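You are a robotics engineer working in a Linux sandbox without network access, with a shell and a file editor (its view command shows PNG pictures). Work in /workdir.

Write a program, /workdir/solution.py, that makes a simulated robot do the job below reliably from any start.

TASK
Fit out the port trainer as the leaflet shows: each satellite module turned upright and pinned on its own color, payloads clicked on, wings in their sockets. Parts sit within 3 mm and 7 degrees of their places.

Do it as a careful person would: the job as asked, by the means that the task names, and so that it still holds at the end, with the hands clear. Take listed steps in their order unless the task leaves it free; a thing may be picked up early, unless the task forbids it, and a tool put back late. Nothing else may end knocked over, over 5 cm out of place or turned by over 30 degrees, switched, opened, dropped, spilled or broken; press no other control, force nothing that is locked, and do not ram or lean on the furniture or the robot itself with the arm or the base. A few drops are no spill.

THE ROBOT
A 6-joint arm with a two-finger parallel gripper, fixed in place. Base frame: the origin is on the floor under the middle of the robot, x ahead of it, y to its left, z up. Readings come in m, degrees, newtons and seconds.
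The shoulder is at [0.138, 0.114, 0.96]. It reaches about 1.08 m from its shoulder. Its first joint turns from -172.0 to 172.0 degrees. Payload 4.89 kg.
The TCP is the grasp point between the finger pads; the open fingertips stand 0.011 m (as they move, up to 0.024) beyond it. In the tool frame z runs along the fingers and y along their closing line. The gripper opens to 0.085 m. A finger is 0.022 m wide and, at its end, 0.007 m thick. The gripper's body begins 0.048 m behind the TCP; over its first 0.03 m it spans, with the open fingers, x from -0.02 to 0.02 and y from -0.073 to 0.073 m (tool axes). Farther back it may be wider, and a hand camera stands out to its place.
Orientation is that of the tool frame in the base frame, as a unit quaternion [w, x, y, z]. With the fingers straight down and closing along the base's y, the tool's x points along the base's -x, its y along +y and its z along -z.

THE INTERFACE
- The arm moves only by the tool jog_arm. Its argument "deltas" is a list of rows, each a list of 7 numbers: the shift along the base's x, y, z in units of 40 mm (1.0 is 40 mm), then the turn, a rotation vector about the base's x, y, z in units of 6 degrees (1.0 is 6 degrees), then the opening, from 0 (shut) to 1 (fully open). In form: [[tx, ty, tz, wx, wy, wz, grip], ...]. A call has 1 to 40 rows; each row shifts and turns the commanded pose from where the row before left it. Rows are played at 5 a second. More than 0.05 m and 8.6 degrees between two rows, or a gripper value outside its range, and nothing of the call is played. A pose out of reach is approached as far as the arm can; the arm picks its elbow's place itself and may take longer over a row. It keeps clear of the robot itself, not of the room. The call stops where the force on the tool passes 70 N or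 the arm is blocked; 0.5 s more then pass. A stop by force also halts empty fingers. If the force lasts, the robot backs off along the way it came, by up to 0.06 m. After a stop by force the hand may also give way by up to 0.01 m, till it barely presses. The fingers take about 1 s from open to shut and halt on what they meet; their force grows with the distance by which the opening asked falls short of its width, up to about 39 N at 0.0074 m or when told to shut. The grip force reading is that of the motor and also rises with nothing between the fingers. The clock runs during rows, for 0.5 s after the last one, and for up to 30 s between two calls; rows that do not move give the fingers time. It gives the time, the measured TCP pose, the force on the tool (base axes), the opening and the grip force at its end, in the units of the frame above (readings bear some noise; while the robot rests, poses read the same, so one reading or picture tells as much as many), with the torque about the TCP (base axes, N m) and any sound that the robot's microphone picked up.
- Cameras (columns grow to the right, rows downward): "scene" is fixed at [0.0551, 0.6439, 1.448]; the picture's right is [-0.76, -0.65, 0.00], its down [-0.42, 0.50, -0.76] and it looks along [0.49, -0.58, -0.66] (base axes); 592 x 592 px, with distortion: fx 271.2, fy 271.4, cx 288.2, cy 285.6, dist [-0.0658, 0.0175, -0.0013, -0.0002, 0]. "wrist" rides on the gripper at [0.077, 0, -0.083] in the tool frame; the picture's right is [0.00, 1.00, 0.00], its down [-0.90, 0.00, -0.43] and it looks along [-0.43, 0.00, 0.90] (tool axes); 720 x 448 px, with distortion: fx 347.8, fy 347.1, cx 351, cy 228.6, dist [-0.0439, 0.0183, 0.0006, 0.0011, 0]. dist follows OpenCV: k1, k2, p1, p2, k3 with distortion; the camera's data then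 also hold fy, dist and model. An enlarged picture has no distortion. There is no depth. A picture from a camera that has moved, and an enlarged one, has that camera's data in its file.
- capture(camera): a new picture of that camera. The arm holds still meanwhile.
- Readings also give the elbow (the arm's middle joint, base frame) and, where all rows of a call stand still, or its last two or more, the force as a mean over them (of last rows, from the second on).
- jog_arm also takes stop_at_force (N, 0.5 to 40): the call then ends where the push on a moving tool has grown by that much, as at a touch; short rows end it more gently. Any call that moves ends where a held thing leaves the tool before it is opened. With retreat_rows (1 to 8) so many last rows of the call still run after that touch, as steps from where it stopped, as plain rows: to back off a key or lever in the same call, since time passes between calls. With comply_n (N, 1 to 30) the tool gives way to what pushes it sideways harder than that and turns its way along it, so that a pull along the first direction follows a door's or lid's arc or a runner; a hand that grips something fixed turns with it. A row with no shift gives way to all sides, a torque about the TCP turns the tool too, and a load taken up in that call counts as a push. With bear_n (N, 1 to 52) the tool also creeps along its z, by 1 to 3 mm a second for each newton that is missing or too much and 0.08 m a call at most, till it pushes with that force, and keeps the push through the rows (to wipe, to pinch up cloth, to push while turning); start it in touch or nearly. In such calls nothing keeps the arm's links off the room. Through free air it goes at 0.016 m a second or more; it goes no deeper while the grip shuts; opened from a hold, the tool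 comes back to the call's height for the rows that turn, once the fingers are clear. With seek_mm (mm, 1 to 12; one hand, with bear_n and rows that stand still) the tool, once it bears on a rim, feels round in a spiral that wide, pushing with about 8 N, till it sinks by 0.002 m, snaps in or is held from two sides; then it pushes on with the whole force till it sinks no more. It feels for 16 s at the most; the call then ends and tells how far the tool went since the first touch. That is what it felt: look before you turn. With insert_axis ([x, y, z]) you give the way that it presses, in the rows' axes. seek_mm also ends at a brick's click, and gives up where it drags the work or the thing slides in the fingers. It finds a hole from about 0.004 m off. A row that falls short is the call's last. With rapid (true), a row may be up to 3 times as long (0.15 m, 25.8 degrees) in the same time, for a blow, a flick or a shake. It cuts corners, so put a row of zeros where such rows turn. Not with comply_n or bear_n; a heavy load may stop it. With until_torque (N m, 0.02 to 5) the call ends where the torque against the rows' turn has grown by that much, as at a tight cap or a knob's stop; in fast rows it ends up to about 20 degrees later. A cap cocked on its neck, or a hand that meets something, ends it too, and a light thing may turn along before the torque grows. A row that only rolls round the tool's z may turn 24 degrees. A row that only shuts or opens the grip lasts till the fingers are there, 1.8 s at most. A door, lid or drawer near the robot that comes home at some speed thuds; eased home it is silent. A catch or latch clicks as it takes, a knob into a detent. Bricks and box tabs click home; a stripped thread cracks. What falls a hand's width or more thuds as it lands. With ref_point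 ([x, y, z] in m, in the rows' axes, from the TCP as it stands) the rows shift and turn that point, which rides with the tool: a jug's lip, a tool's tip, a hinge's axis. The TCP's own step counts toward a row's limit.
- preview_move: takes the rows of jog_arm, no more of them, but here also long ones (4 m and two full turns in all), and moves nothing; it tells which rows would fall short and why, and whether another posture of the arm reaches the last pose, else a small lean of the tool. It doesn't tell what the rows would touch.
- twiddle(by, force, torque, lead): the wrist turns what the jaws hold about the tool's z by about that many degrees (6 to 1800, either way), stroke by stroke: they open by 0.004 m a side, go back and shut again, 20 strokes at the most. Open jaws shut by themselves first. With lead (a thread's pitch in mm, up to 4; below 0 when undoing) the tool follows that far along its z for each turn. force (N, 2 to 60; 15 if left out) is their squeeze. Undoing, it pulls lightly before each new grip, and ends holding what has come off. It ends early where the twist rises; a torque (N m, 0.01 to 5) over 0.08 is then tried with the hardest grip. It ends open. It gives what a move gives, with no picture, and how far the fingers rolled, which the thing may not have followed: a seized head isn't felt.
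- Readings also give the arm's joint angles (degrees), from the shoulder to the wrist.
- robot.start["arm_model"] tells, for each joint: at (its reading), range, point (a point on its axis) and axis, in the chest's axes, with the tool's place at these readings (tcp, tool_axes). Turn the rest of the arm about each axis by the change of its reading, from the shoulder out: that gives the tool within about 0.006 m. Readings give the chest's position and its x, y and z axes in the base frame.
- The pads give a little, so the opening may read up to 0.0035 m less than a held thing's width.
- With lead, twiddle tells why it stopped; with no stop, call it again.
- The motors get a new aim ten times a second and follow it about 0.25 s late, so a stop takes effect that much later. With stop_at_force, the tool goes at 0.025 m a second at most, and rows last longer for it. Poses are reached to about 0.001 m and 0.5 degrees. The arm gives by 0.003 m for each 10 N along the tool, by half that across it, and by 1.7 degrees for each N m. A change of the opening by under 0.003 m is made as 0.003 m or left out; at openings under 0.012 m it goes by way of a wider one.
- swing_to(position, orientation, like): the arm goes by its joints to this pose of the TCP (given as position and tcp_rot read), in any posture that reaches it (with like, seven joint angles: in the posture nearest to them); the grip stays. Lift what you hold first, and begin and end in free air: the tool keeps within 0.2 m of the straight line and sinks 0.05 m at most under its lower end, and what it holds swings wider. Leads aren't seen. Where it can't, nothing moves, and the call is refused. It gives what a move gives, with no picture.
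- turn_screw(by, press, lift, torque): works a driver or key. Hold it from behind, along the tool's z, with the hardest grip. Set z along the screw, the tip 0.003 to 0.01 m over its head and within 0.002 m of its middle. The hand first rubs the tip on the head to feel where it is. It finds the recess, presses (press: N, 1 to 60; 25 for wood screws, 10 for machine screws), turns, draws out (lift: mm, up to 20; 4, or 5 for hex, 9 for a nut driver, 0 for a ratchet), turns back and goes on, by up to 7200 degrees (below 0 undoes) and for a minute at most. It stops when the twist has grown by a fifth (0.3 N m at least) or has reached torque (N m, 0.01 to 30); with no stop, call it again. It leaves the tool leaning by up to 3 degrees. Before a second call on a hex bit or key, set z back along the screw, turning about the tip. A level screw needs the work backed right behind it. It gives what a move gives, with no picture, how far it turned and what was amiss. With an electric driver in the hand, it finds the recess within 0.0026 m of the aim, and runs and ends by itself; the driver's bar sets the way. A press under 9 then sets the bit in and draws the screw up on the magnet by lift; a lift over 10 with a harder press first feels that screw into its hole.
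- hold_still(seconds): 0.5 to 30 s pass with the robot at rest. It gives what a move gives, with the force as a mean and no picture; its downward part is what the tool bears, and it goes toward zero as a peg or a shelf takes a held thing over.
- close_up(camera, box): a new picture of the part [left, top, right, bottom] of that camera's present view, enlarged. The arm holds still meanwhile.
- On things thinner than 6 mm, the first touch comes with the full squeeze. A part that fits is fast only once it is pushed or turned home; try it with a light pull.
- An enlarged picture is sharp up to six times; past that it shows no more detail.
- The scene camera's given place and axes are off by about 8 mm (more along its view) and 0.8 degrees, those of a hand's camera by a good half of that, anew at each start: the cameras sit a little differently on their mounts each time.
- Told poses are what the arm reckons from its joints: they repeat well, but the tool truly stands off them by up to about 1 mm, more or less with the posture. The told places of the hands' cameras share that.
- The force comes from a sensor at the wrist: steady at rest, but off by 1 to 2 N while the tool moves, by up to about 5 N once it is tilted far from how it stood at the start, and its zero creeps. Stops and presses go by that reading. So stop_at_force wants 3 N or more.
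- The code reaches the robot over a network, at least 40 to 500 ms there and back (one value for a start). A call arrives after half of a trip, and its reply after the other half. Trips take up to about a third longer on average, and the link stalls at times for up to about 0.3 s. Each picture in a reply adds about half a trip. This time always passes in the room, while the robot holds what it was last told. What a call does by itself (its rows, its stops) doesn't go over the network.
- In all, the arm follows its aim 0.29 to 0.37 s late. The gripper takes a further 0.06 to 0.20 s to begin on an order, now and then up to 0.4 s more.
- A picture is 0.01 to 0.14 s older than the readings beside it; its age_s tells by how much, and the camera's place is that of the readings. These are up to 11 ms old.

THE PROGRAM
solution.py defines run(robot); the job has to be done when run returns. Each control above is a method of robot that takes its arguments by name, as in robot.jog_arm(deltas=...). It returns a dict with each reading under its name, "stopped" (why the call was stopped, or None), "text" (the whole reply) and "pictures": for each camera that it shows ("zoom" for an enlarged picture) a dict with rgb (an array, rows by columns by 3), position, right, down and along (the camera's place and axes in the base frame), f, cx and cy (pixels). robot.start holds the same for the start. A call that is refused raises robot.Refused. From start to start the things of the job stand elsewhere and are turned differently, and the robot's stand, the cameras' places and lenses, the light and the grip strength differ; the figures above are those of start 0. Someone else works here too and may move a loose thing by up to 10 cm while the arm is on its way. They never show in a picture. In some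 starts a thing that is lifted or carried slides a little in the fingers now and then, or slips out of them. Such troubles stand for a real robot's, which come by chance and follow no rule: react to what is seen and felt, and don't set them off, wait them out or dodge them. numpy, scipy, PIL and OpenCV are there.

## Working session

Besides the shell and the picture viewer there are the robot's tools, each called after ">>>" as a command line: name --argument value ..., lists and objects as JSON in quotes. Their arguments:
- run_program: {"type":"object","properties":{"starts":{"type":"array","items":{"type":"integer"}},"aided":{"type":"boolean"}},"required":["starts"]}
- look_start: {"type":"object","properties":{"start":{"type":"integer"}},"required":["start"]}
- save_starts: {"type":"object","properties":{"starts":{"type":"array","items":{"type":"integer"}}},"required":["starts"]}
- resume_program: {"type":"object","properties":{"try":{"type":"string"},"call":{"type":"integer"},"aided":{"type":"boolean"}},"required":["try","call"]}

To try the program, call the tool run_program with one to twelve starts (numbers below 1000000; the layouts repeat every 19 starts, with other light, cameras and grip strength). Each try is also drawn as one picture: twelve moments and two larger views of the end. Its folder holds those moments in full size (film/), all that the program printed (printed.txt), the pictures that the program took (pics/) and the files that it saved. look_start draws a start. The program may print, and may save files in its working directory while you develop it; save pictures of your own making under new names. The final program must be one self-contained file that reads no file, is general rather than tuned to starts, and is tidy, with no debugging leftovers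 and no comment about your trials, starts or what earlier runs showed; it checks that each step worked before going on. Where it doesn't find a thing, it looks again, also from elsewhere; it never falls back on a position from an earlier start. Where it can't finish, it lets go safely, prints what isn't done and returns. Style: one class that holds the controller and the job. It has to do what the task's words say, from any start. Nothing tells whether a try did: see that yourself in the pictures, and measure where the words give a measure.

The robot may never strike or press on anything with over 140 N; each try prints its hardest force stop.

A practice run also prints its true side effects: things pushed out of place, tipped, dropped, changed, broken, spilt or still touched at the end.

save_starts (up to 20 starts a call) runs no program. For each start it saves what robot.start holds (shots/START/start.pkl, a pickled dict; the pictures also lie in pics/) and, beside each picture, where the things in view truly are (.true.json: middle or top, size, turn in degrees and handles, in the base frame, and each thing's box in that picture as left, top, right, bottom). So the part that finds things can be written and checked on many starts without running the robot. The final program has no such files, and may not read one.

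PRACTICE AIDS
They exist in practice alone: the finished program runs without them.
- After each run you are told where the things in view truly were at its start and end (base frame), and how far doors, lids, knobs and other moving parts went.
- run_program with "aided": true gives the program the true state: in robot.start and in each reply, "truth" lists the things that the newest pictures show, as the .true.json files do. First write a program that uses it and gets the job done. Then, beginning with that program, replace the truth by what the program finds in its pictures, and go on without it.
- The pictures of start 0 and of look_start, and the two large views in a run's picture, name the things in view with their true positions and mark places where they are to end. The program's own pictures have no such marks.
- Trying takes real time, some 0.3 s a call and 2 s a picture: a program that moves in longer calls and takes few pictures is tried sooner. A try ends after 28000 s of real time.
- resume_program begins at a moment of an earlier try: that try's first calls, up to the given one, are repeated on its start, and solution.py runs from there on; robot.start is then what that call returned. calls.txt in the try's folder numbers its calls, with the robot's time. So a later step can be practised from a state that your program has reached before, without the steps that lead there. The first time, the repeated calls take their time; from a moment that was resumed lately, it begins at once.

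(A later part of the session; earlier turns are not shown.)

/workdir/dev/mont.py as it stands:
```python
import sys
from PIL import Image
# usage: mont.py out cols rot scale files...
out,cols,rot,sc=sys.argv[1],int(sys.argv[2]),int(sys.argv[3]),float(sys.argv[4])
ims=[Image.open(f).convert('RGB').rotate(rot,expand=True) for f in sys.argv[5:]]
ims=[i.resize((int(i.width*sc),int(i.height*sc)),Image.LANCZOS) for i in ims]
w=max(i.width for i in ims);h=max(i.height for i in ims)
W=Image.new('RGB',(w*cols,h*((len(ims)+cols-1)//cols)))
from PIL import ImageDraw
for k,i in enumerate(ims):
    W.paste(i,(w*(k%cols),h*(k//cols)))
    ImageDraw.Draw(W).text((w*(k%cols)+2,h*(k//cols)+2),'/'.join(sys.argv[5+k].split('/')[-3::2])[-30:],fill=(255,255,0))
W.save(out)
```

>>> run_program --starts '[0]' --aided true

```text
start 0: the program ran to its end; ended at 138 s after 91 calls; force stops 0; side effects: none; picture: runs/004_start0/film.png
truly, at the start (base frame, m): blue satellite module middle [0.603, 0.513, 0.757], turned -100.0 degrees; lock pin middle [0.61, -0.166, 0.761], turned -90.0 degrees; purple satellite module middle [0.774, 0.316, 0.757], turned 51.0 degrees; lock pin middle [0.61, -0.202, 0.761], turned -90.0 degrees; gold satellite module middle [0.63, 0.321, 0.757], turned -144.0 degrees; lock pin middle [0.61, -0.238, 0.761], turned -90.0 degrees; green satellite module middle [0.846, 0.464, 0.757], turned 124.0 degrees; lock pin middle [0.61, -0.274, 0.761], turned -90.0 degrees; solar wing middle [0.8, -0.168, 0.81], turned -90.0 degrees; solar wing middle [0.8, -0.252, 0.81], turned -90.0 degrees; dish antenna middle [0.856, -0.066, 0.762], turned -168.0 degrees; model thruster middle [0.581, -0.336, 0.761], turned -173.0 degrees; model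 telescope middle [0.617, -0.074, 0.768], turned -164.0 degrees
truly, at the end (base frame, m): blue satellite module middle [0.603, 0.513, 0.757], turned -100.0 degrees; lock pin middle [0.61, -0.166, 0.761], turned -90.0 degrees; purple satellite module middle [0.774, 0.316, 0.757], turned 51.0 degrees; lock pin middle [0.61, -0.202, 0.761], turned -90.0 degrees; gold satellite module middle [0.63, 0.321, 0.757], turned -144.0 degrees; green satellite module middle [0.846, 0.464, 0.757], turned 124.0 degrees; solar wing middle [0.682, -0.078, 0.745], turned -124.0 degrees; solar wing middle [0.8, -0.252, 0.81], turned -90.0 degrees; dish antenna middle [0.856, -0.066, 0.762], turned -168.0 degrees; model thruster middle [0.581, -0.336, 0.761], turned -173.0 degrees; model telescope middle [0.55, -0.08, 0.768], turned 76.0 degrees
truly, parts that move: second window handle turns from 0 (shut) to 90 (open) degrees: 0 at the start, 0 to 0 on the way, 0 at the end
0.0853 0.2 None []
grip 0.25 77.6 [0.334, 0.3173, 0.9966] [-0.317, 0.393, 0.85, 0.15] [0.9, -1.2, 0.8] [0.13, 0.08, -0.01] 0.0217 0.0 None ['mean force']
grip 1.00 80.2 [0.334, 0.3173, 0.9966] [-0.317, 0.393, 0.85, 0.15] [0.8, -1.1, 0.7] [0.13, 0.07, -0.02] 0.0849 0.0 None ['mean force']
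grip 1.00 89.2 [0.6149, -0.4197, 0.8856] [-0.087, 0.0, 0.996, -0.001] [0.1, -0.3, 0.4] [0.04, 0.0, 0.01] 0.0849 0.0 None ['mean force']
grip 0.60 91.5 [0.6149, -0.4197, 0.8856] [-0.087, 0.0, 0.996, -0.001] [0.5, -0.1, 0.8] [0.02, 0.03, 0.01] 0.0508 0.0 None ['mean force']
grip 0.30 93.7 [0.6149, -0.4197, 0.8856] [-0.087, 0.0, 0.996, -0.001] [0.5, -0.3, 0.9] [0.06, 0.04, 0.01] 0.026 0.1 None ['mean force']
grip 0.18 95.7 [0.6149, -0.4197, 0.8856] [-0.087, 0.0, 0.996, -0.001] [0.5, 0.0, 0.6] [0.0, 0.04, 0.01] 0.0149 0.0 None ['mean force']
grip 0.00 97.9 [0.6149, -0.4197, 0.8856] [-0.087, 0.0, 0.996, -0.001] [0.4, -0.3, 0.6] [0.05, 0.03, 0.0] 0.0 31.7 None ['mean force']
grip 1.00 100.9 [0.6149, -0.4197, 0.8856] [-0.087, 0.0, 0.996, -0.001] [0.0, -0.3, 0.8] [0.05, -0.03, 0.01] 0.0853 0.1 None ['mean force']
grip 0.00 110.1 [0.8005, -0.167, 0.8652] [0.0, 0.0, 1.0, 0.002] [0.4, 0.1, 0.4] [-0.03, 0.04, 0.0] 0.0499 38.5 None ['mean force']
pull 112.2 [0.7997, -0.1674, 0.9001] [0.0, 0.001, 1.0, 0.002] [0.4, -0.1, -0.8] [0.02, 0.06, -0.02] 0.0499 38.3 None []
up 113.8 [0.7999, -0.1674, 1.0504] [0.0, 0.0, 1.0, 0.002] [0.2, 0.2, -0.2] [-0.01, 0.03, -0.01] 0.0499 38.5 None []
STOP stopped in row 4: the held thing left the tool; the commanded pose is now the measured one
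show 119.0 [0.3573, 0.2869, 1.0422] [-0.318, 0.395, 0.85, 0.146] [0.7, -1.3, 0.8] [0.18, 0.05, -0.04] 0.0 31.2 None []
show 122.5 [0.3588, 0.2868, 1.0421] [-0.122, -0.325, 0.879, 0.327] [1.0, -1.4, 0.3] [0.19, 0.11, -0.03] 0.0 30.5 None []
back 133.6 [0.7998, -0.1676, 0.862] [-0.001, 0.002, 1.0, 0.002] [0.4, 0.3, 0.7] [-0.04, 0.06, 0.02] 0.0 31.5 None []
clock: 133.6
position: [0.7998, -0.1676, 0.862]
tcp_rot: [-0.001, 0.002, 1.0, 0.002]
contact_force: [0.4, 0.3, 0.7]
moment: [-0.04, 0.06, 0.02]
gripper_width: 0.0
gripper_force: 31.5
joint angles: [-23.0, 43.3, 0.0, 71.6, 114.7, 89.8, -22.8]
elbow: [0.3308, -0.1079, 1.2689]
joints allow a turn about the tool's z of: [190.0, -150.0]
chest position: [0.0001, 0.0001, 0.9598]
chest axes: [[1.0, 0.0, 0.0], [0.0, 1.0, 0.0], [0.0, 0.0, 1.0]]
grip 0.75 136.1 [0.7998, -0.1675, 0.8621] [-0.001, 0.002, 1.0, 0.002] [0.2, 0.1, 1.1] [0.0, 0.05, 0.01] 0.0645 0.1 None ['mean force']
```

```bash
cd /workdir; head -24 runs/004_start0/printed.txt; P=runs/004_start0/pics; ls $P | grep png | tr '\n' ' '; F=($(ls $P/*.png)); python3 dev/mont.py pics/m1.png 3 180 0.9 ${F[@]:2:2} ${F[@]:11:7};  python3 dev/mont.py pics/m2.png 4 0 0.7 ${F[@]:18:10}
```

```text
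go .6 0 1 1.7 [0.6005, 0.0006, 0.9996] [-0.001, 0.0, 1.0, -0.002] [0.2, 0.0, 0.5] [0.0, 0.0, 0.02] 0.0853 0.0 None []
[0, 0, 0] 2.6 [0.6003, 0.0003, 0.9995] [0.0, 0.0, 1.0, 0.0] [0.2, -0.3, 0.7] [0.05, 0.03, 0.01] 0.0853 0.0 None ['mean force']
[0, 0, 0] 3.5 [0.6003, 0.0003, 0.9996] [0.0, 0.0, 1.0, 0.0] [0.0, -0.6, 0.5] [0.09, -0.01, 0.0] 0.0853 0.1 None ['mean force']
[0.2, 0, 0] 4.5 [0.6003, 0.0003, 0.9996] [0.0, 0.0, 1.0, 0.0] [0.0, 0.0, 0.5] [0.0, 0.0, 0.01] 0.0853 0.1 None []
[0.2, 0, 0] 5.4 [0.6003, 0.0003, 0.9995] [0.0, 0.0, 1.0, 0.0] [0.1, -0.6, 0.5] [0.09, 0.01, 0.01] 0.0853 0.1 None []
[0.5, 0, 0] 6.4 [0.6003, 0.0003, 0.9995] [0.0, 0.0, 1.0, 0.0] [-0.3, -0.5, 0.9] [0.07, -0.05, 0.01] 0.0853 0.1 None []
[0, 0.3, 0] 7.3 [0.6013, 0.0009, 0.9996] [0.0, 0.0, 1.0, 0.0] [0.1, -0.1, 0.3] [0.01, 0.0, 0.0] 0.0853 0.1 None []
[0, 0, 0.3] 8.2 [0.6012, 0.0009, 0.9996] [0.0, 0.0, 1.0, 0.0] [0.1, -0.2, 0.3] [0.02, 0.01, 0.01] 0.0853 0.2 None []
[-0.9, -0.3, -0.3] 9.2 [0.6003, 0.0004, 0.9996] [0.0, 0.0, 1.0, 0.0] [0.5, -0.1, -0.1] [0.01, 0.08, 0.01] 0.0853 0.0 None []
[0, 0, 0] 10.1 [0.6004, 0.0004, 0.9996] [0.0, 0.0, 1.0, 0.0] [0.4, 0.0, 0.4] [0.0, 0.06, 0.02] 0.0853 0.0 None ['mean force']
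[5, 5, 5] 11.0 [0.6048, 0.0055, 1.0047] [0.0, 0.0, 1.0, 0.0] [0.0, -0.4, 0.1] [0.07, 0.0, 0.01] 0.0853 0.0 None []
[0, 0, 0] 12.0 [0.605, 0.0055, 1.0048] [0.0, 0.0, 1.0, 0.0] [0.0, -0.5, 0.0] [0.07, 0.0, 0.01] 0.0853 0.2 None ['mean force']
[-5, -5, -5] 12.9 [0.5999, 0.0008, 1.0001] [0.001, 0.0, 1.0, 0.0] [0.3, 0.2, 0.7] [-0.01, 0.05, 0.01] 0.0853 0.1 None []
('view', -45, 45) 19.9 [0.6815, 0.179, 0.9682] [0.155, 0.376, 0.911, -0.064] [0.1, 1.1, -0.6] [-0.17, -0.02, -0.03] 0.0853 0.1 None []
('view', -90, 45) 22.3 [0.759, 0.2118, 0.9697] [0.119, 0.697, 0.697, -0.119] [0.1, 0.5, 0.5] [-0.07, -0.02, 0.02] 0.0853 0.2 None []
('view', -140, 20) 24.9 [0.7862, 0.1222, 1.0016] [-0.018, 0.938, 0.343, 0.044] [0.3, 0.2, -0.3] [-0.02, 0.05, -0.01] 0.0853 0.1 None []
('view', 0, 25) 29.9 [0.7105, 0.0998, 0.9974] [-0.002, 0.0, 1.0, 0.0] [0.4, 0.0, 0.3] [0.0, 0.06, 0.0] 0.0853 0.1 None []
('view', 45, 45) 32.2 [0.6809, 0.0209, 0.9698] [0.157, -0.376, 0.911, 0.064] [0.2, 0.3, -1.1] [0.03, 0.04, 0.01] 0.0853 0.0 None []
('view', 90, 45) 34.6 [0.76, -0.0117, 0.9695] [0.118, -0.697, 0.697, 0.121] [0.2, -0.3, -0.5] [0.08, 0.05, 0.01] 0.0853 0.1 None []
('view', 140, 20) 37.2 [0.7867, 0.0782, 1.0015] [0.017, 0.938, -0.342, 0.044] [0.5, -0.1, 0.1] [0.02, 0.06, 0.0] 0.0853 0.0 None []
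show 65.9 [0.333, 0.3169, 0.9971] [-0.121, -0.322, 0.88, 0.328] [1.1, -1.4, 1.0] [0.15, 0.07, -0.02] 0.0853 0.1 None []
grip 0.25 68.7 [0.3333, 0.3169, 0.9968] [-0.122, -0.322, 0.88, 0.328] [0.7, -1.6, 1.2] [0.14, 0.03, -0.05] 0.0208 0.1 None ['mean force']
grip 1.00 71.5 [0.3333, 0.3169, 0.9968] [-0.122, -0.322, 0.88, 0.328] [0.6, -1.5, 1.1] [0.14, 0.01, -0.05] 0.0853 0.0 None ['mean force']
show 74.8 [0.334, 0.3172, 0.9966] [-0.317, 0.394, 0.85, 0.149] [0.7, -1.3, 0.5] [0.16, 0.07, -0.04] 0.0853 0.2 None []
000_scene.png 000_wrist.png 017_zoom.png 018_zoom.png 022_zoom.png 024_zoom.png 027_zoom.png 029_zoom.png 032_zoom.png 034_zoom.png 037_zoom.png 041_zoom.png 043_zoom.png 045_zoom.png 048_zoom.png 050_zoom.png 054_zoom.png 056_zoom.png 061_zoom.png 064_zoom.png 068_zoom.png 071_zoom.png 078_wrist.png 080_wrist.png 082_wrist.png 085_wrist.png 087_wrist.png 098_wrist.png 101_zoom.png 104_zoom.png 109_wrist.png 
```

View /workdir/pics/m1.png

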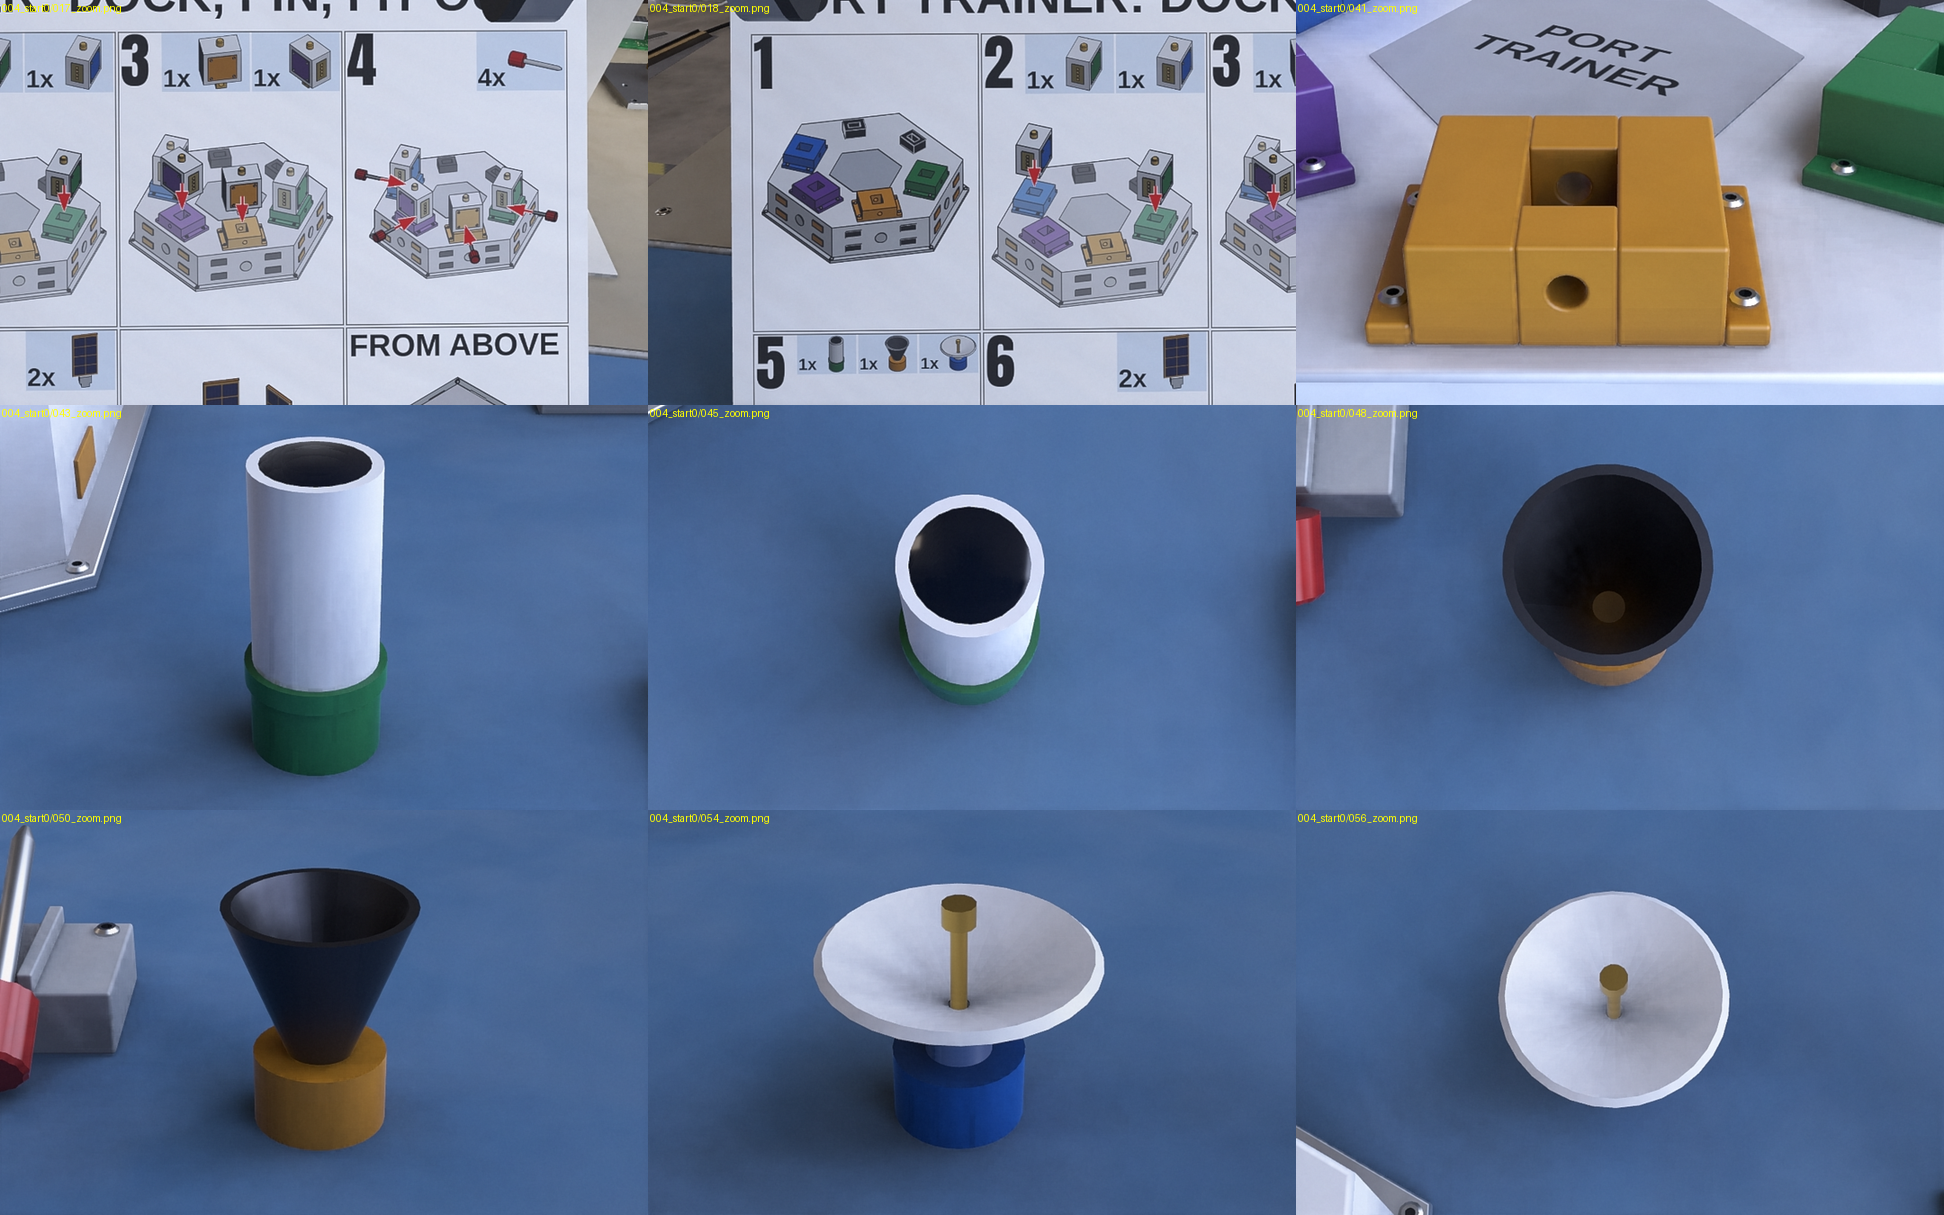

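View /workdir/pics/m2.png

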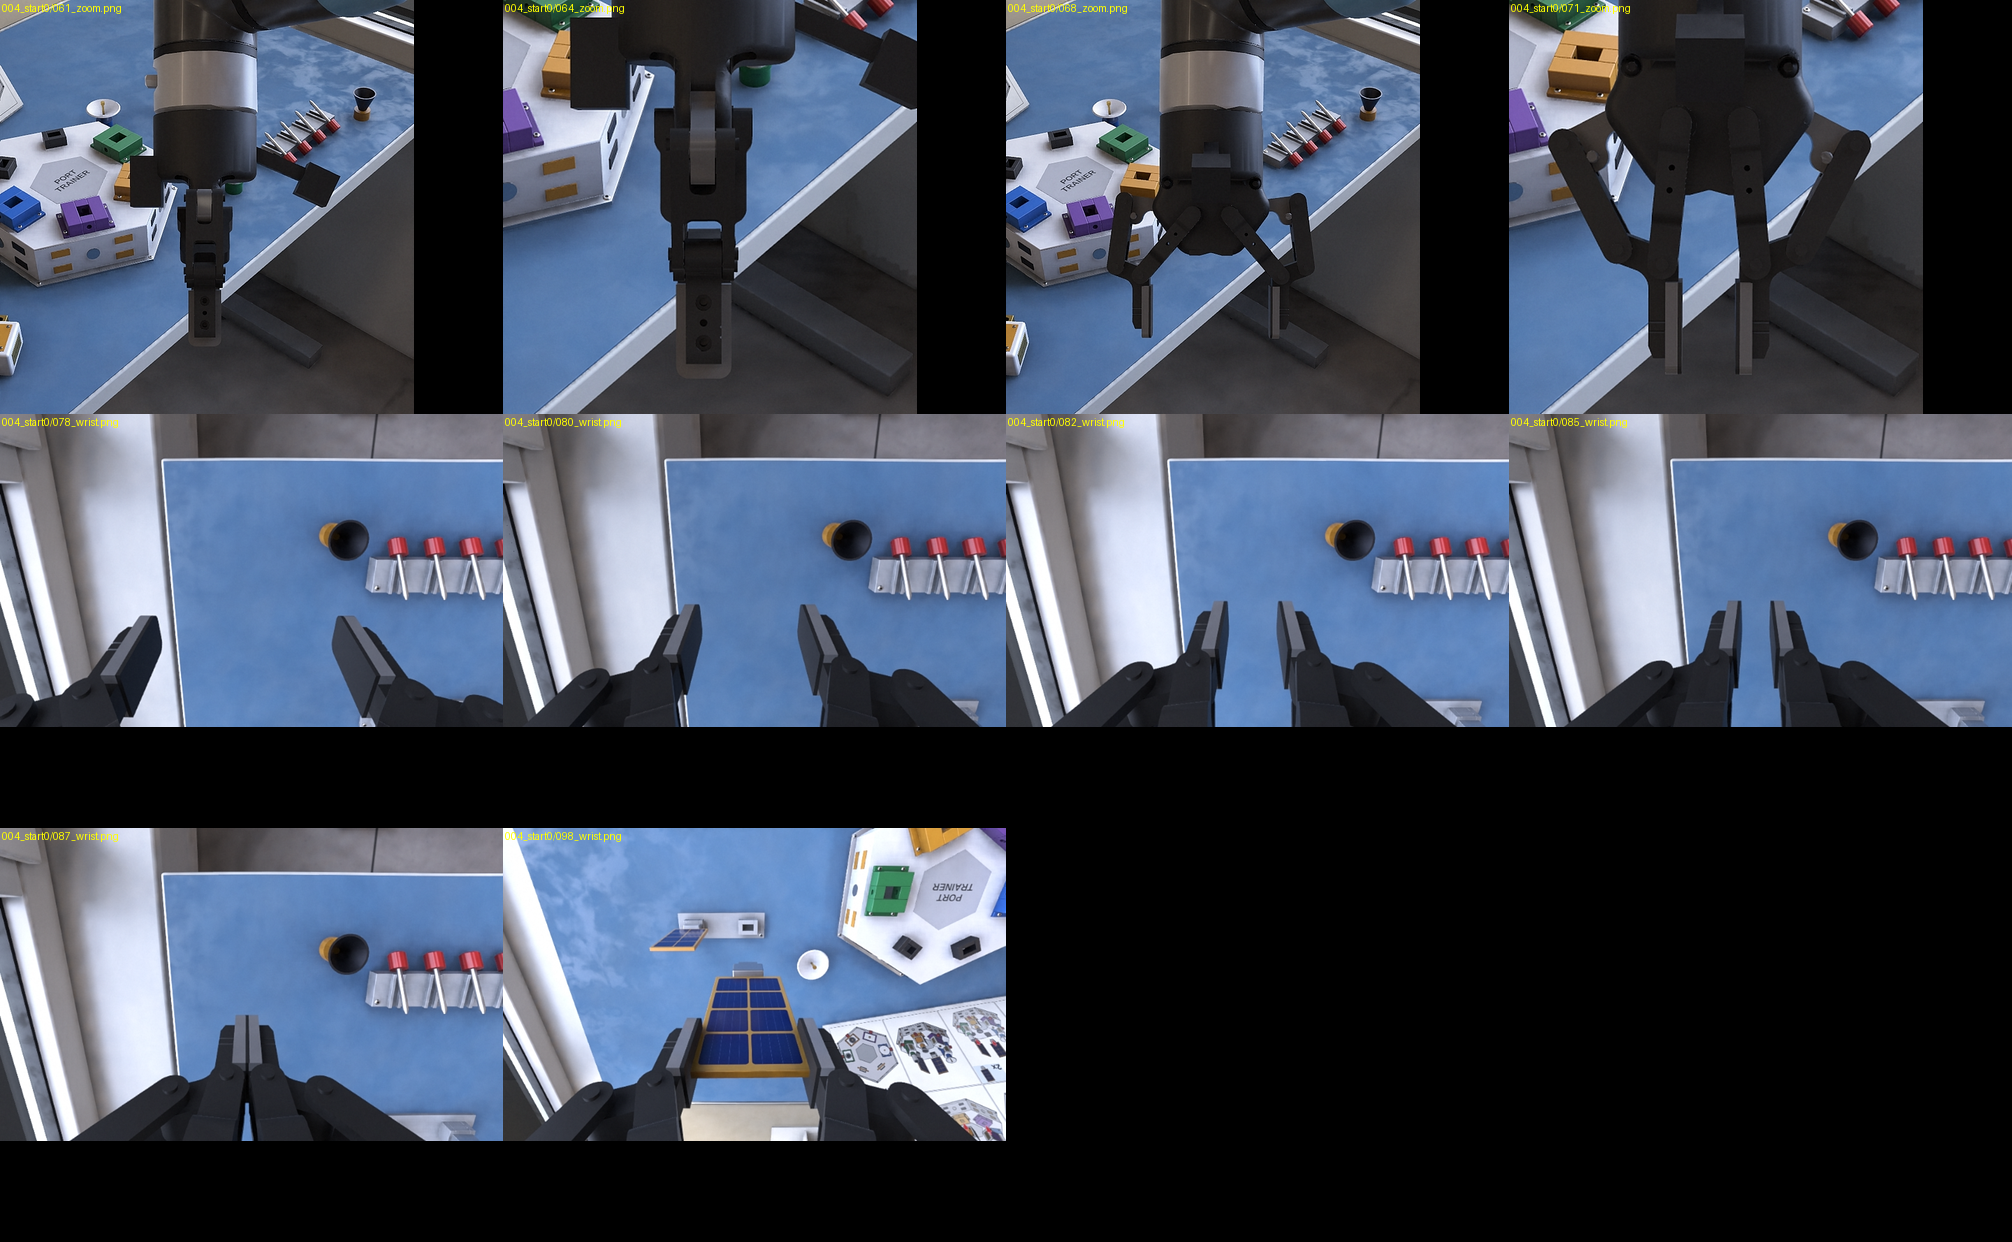

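```bash
cd /workdir; cat > dev/tri.py <<'EOF'
import numpy as np, json, cv2
def load(p):
    c=json.load(open(p+'.json')); c={k:(np.array(v) if isinstance(v,list) else v) for k,v in c.items()}
    c['rgb']=cv2.imread(p+'.png')[:,:,::-1].copy(); return c
def ray(c,u,v,flip=True):
    h,w=c['rgb'].shape[:2]
    if flip: u,v=w-1-u,h-1-v
    d=c['along']+(u-c['cx'])/c['f']*c['right']+(v-c['cy'])/c['f']*c['down']; return c['position'],d/np.linalg.norm(d)
def tri(*rs):
    A=sum(np.eye(3)-np.outer(d,d) for o,d in rs); b=sum((np.eye(3)-np.outer(d,d))@o for o,d in rs); return np.linalg.solve(A,b)
def plane(r,p,n):
    o,d=r; return o+d*((np.array(p)-o)@n)/(d@n)
EOF
cat > /tmp/a.py <<'EOF'
import sys; sys.path.insert(0,'/workdir/dev')
from tri import *
np.set_printoptions(precision=1,suppress=True)
A=load('runs/003_start0/pics/009_zoom');B=load('runs/003_start0/pics/012_zoom')
for n,a,b in [('far vertex',(355,45),(358,141)),('L far',(177,147),(198,188)),('R far',(533,147),(518,188)),('L near',(177,353),(137,338)),('R near',(533,353),(579,338)),
 ('inner hex',(355,174),(358,202)),('inner hex',(355,327),(358,311)),
 ('blue top',(176,213),(167,205)),('blue top',(247,213),(254,205)),('blue top',(247,291),(242,259)),('blue hole',(199,239),(198,221)),('blue hole',(226,265),(224,238)),('flange',(253,298),(246,286)),
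 ('sock',(297,108),(308,155)),('sock',(316,141),(323,169)),('sock',(277,162),(290,180)),('sock',(259,131),(275,165))]:
    print(n,(tri(ray(A,*a),ray(B,*b))-[.76,.1,.74])*1000)
A=load('runs/003_start0/pics/016_zoom');B=load('runs/003_start0/pics/023_zoom')
from scipy.spatial.transform import Rotation as Rot
R=Rot.from_euler('z',-144+90,degrees=True).as_matrix()
for n,a,b in [('panel',(352,115),(361,112)),('panel',(451,251),(459,174)),('panel',(315,351),(322,237)),('panel',(216,215),(228,160)),('tang',(457,108),(451,138)),('tang',(490,154),(488,161)),('hole',(449,149),(452,156))]:
    print(n,(tri(ray(A,*a),ray(B,*b))-[.63,.321,.757])@R*1000)
for n,a,z in [('stud',(217,297),.757),('stud',(236,324),.757),('stud',(253,312),.757),('body',(407,149),.768),('body',(438,190),.768),('body',(234,285),.77),('body',(270,140),.77),('body',(400,325),.77),('hole',(435,149),.765),('hole',(464,149),.765)]:
    print(n,(plane(ray(A,*a),[0,0,z],np.array([0,0,1.]))-[.63,.321,.757])@R*1000)
A=load('runs/003_start0/pics/035_zoom')
for n,a,x in [('top',(195,80),.798),('top',(316,80),.798),('bot',(222,266),.798),('bot',(322,266),.798),('cell',(202,89),.798),('cell',(255,135),.798),('cell',(259,140),.798),('cell',(314,181),.798),('cell',(314,186),.798),('cell',(316,223),.798),('cell',(316,227),.798),('cell',(317,262),.798),('root',(250,273),.793),('root',(295,296),.793),('sock',(245,301),.789),('sock',(304,322),.789),('plate',(223,336),.782),('plate',(488,340),.782)]:
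    print(n,(plane(ray(A,*a),[x,0,0],np.array([1,0,0.]))-[.8,-.168,.746])*1000)
A=load('runs/003_start0/pics/028_zoom')
for n,a,z in [('rack',(172,159),.752),('rack',(538,241),.752),('rail',(296,200),.756),('rail',(302,200),.756),('rail',(326,200),.756),('head',(292,270),.75),('head',(331,270),.75),('shaft',(304,230),.762),('shaft',(318,230),.762)]:
    print(n,(plane(ray(A,*a),[0,0,z],np.array([0,0,1.]))-[.61,-.22,.74])*1000)
for f,c,pts in [('043',[.617,-.074,.74],[(246,58),(384,58),(258,58),(253,255),(245,254),(387,254),(246,280),(253,330),(379,330)]),('050',[.581,-.336,.74],[(220,97),(420,97),(231,97),(290,235),(254,240),(386,240),(256,302)]),('054',[.856,-.066,.74],[(166,157),(456,157),(173,149),(293,93),(328,93),(293,114),(302,150),(319,150),(301,194),(278,235),(344,235),(245,237),(377,237),(247,295)])]:
    A=load(f'runs/004_start0/pics/{f}_zoom')
    print(f,*[((plane(ray(A,a[0]/.9,a[1]/.9),c,np.array([1,0,0.]))-c)*1000)[1:] for a in pts])
EOF
python3 /tmp/a.py
```

```text
far vertex [118.6   1.4  53.8]
L far [ 51.4 117.8  53.8]
R far [  52.  -115.2   54.1]
L near [-83.6 117.5  53.7]
R near [ -83.  -115.4   53.9]
inner hex [33.9  1.3 54.6]
inner hex [-66.1   1.1  55.2]
blue top [  6.8 117.7  71.5]
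blue top [ 7.8 68.  71.8]
blue top [-40.7  67.8  70.3]
blue hole [-8.5 98.8 71.6]
blue hole [-24.4  80.8  71.9]
flange [-47.2  66.8  55. ]
sock [73.9 38.1 68. ]
sock [53.  25.9 69.5]
sock [39.9 49.2 69.1]
sock [59.3 61.3 68.7]
panel [13.1 19.4 16.6]
panel [ 13.1 -18.4  17.5]
panel [-24.8 -18.8  16.5]
panel [-25.   19.3  16.5]
tang [33.9  7.5  7.5]
tang [34.1 -6.   7.1]
hole [27.3  0.4  7.9]
stud [-38.1   4.4   0. ]
stud [-38.2  -3.6   0. ]
stud [-33.2  -3.6   0. ]
body [19.1  6.1 11. ]
body [19.3 -5.8 11. ]
body [-31.3   4.1  13. ]
body [-5.2 26.1 13. ]
body [ -6.  -25.6  13. ]
hole [24.6  2.3  8. ]
hole [30.1 -1.7  8. ]
top [ -2.   26.3 126.5]
top [ -2.  -23.8 126.7]
bot [-2.  27.4 27.4]
bot [ -2.  -23.3  27.5]
cell [ -2.   24.  122.6]
cell [ -2.    3.8 101.3]
cell [-2.   2.3 98.8]
cell [ -2.  -21.1  77.8]
cell [ -2.  -21.   75.1]
cell [ -2.  -21.2  54.2]
cell [ -2.  -21.1  51.8]
cell [ -2.  -20.8  30.1]
root [-7.  12.5 27. ]
root [-7.  -9.1 11.7]
sock [-11.   16.   11.8]
sock [-11.  -13.4  -2.9]
plate [-18.   28.1  -6.1]
plate [ -18.  -109.2   -8.7]
rack [26.4 76.8 12. ]
rack [ -7.8 -74.2  12. ]
rail [ 9.2 25.5 16. ]
rail [ 9.2 23.1 16. ]
rail [ 9.2 13.4 16. ]
head [-19.7  27.8  10. ]
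head [-19.7  11.6  10. ]
shaft [-2.9 21.9 22. ]
shaft [-2.9 16.3 22. ]
043 [13.3 55. ] [-9.8 54.9] [11.3 54.9] [13.3 15.9] [14.7 16.1] [-11.3  16. ] [14.7 10.4] [13.7 -1. ] [-10.2  -1.1]
050 [18.7 40.7] [-15.3  40.8] [16.8 40.7] [ 7.  13.7] [13.5 12.7] [-10.3  12.7] [13.5 -0.6]
054 [27.2 30.1] [-23.2  30.3] [25.9 31.7] [ 5. 43.] [-0.8 43.1] [ 5.1 38.9] [ 3.6 31.6] [ 0.6 31.7] [ 3.8 22.3] [ 8.  13.2] [-4.  13.3] [14.  12.7] [-10.   12.9] [14.1 -0.9]
```

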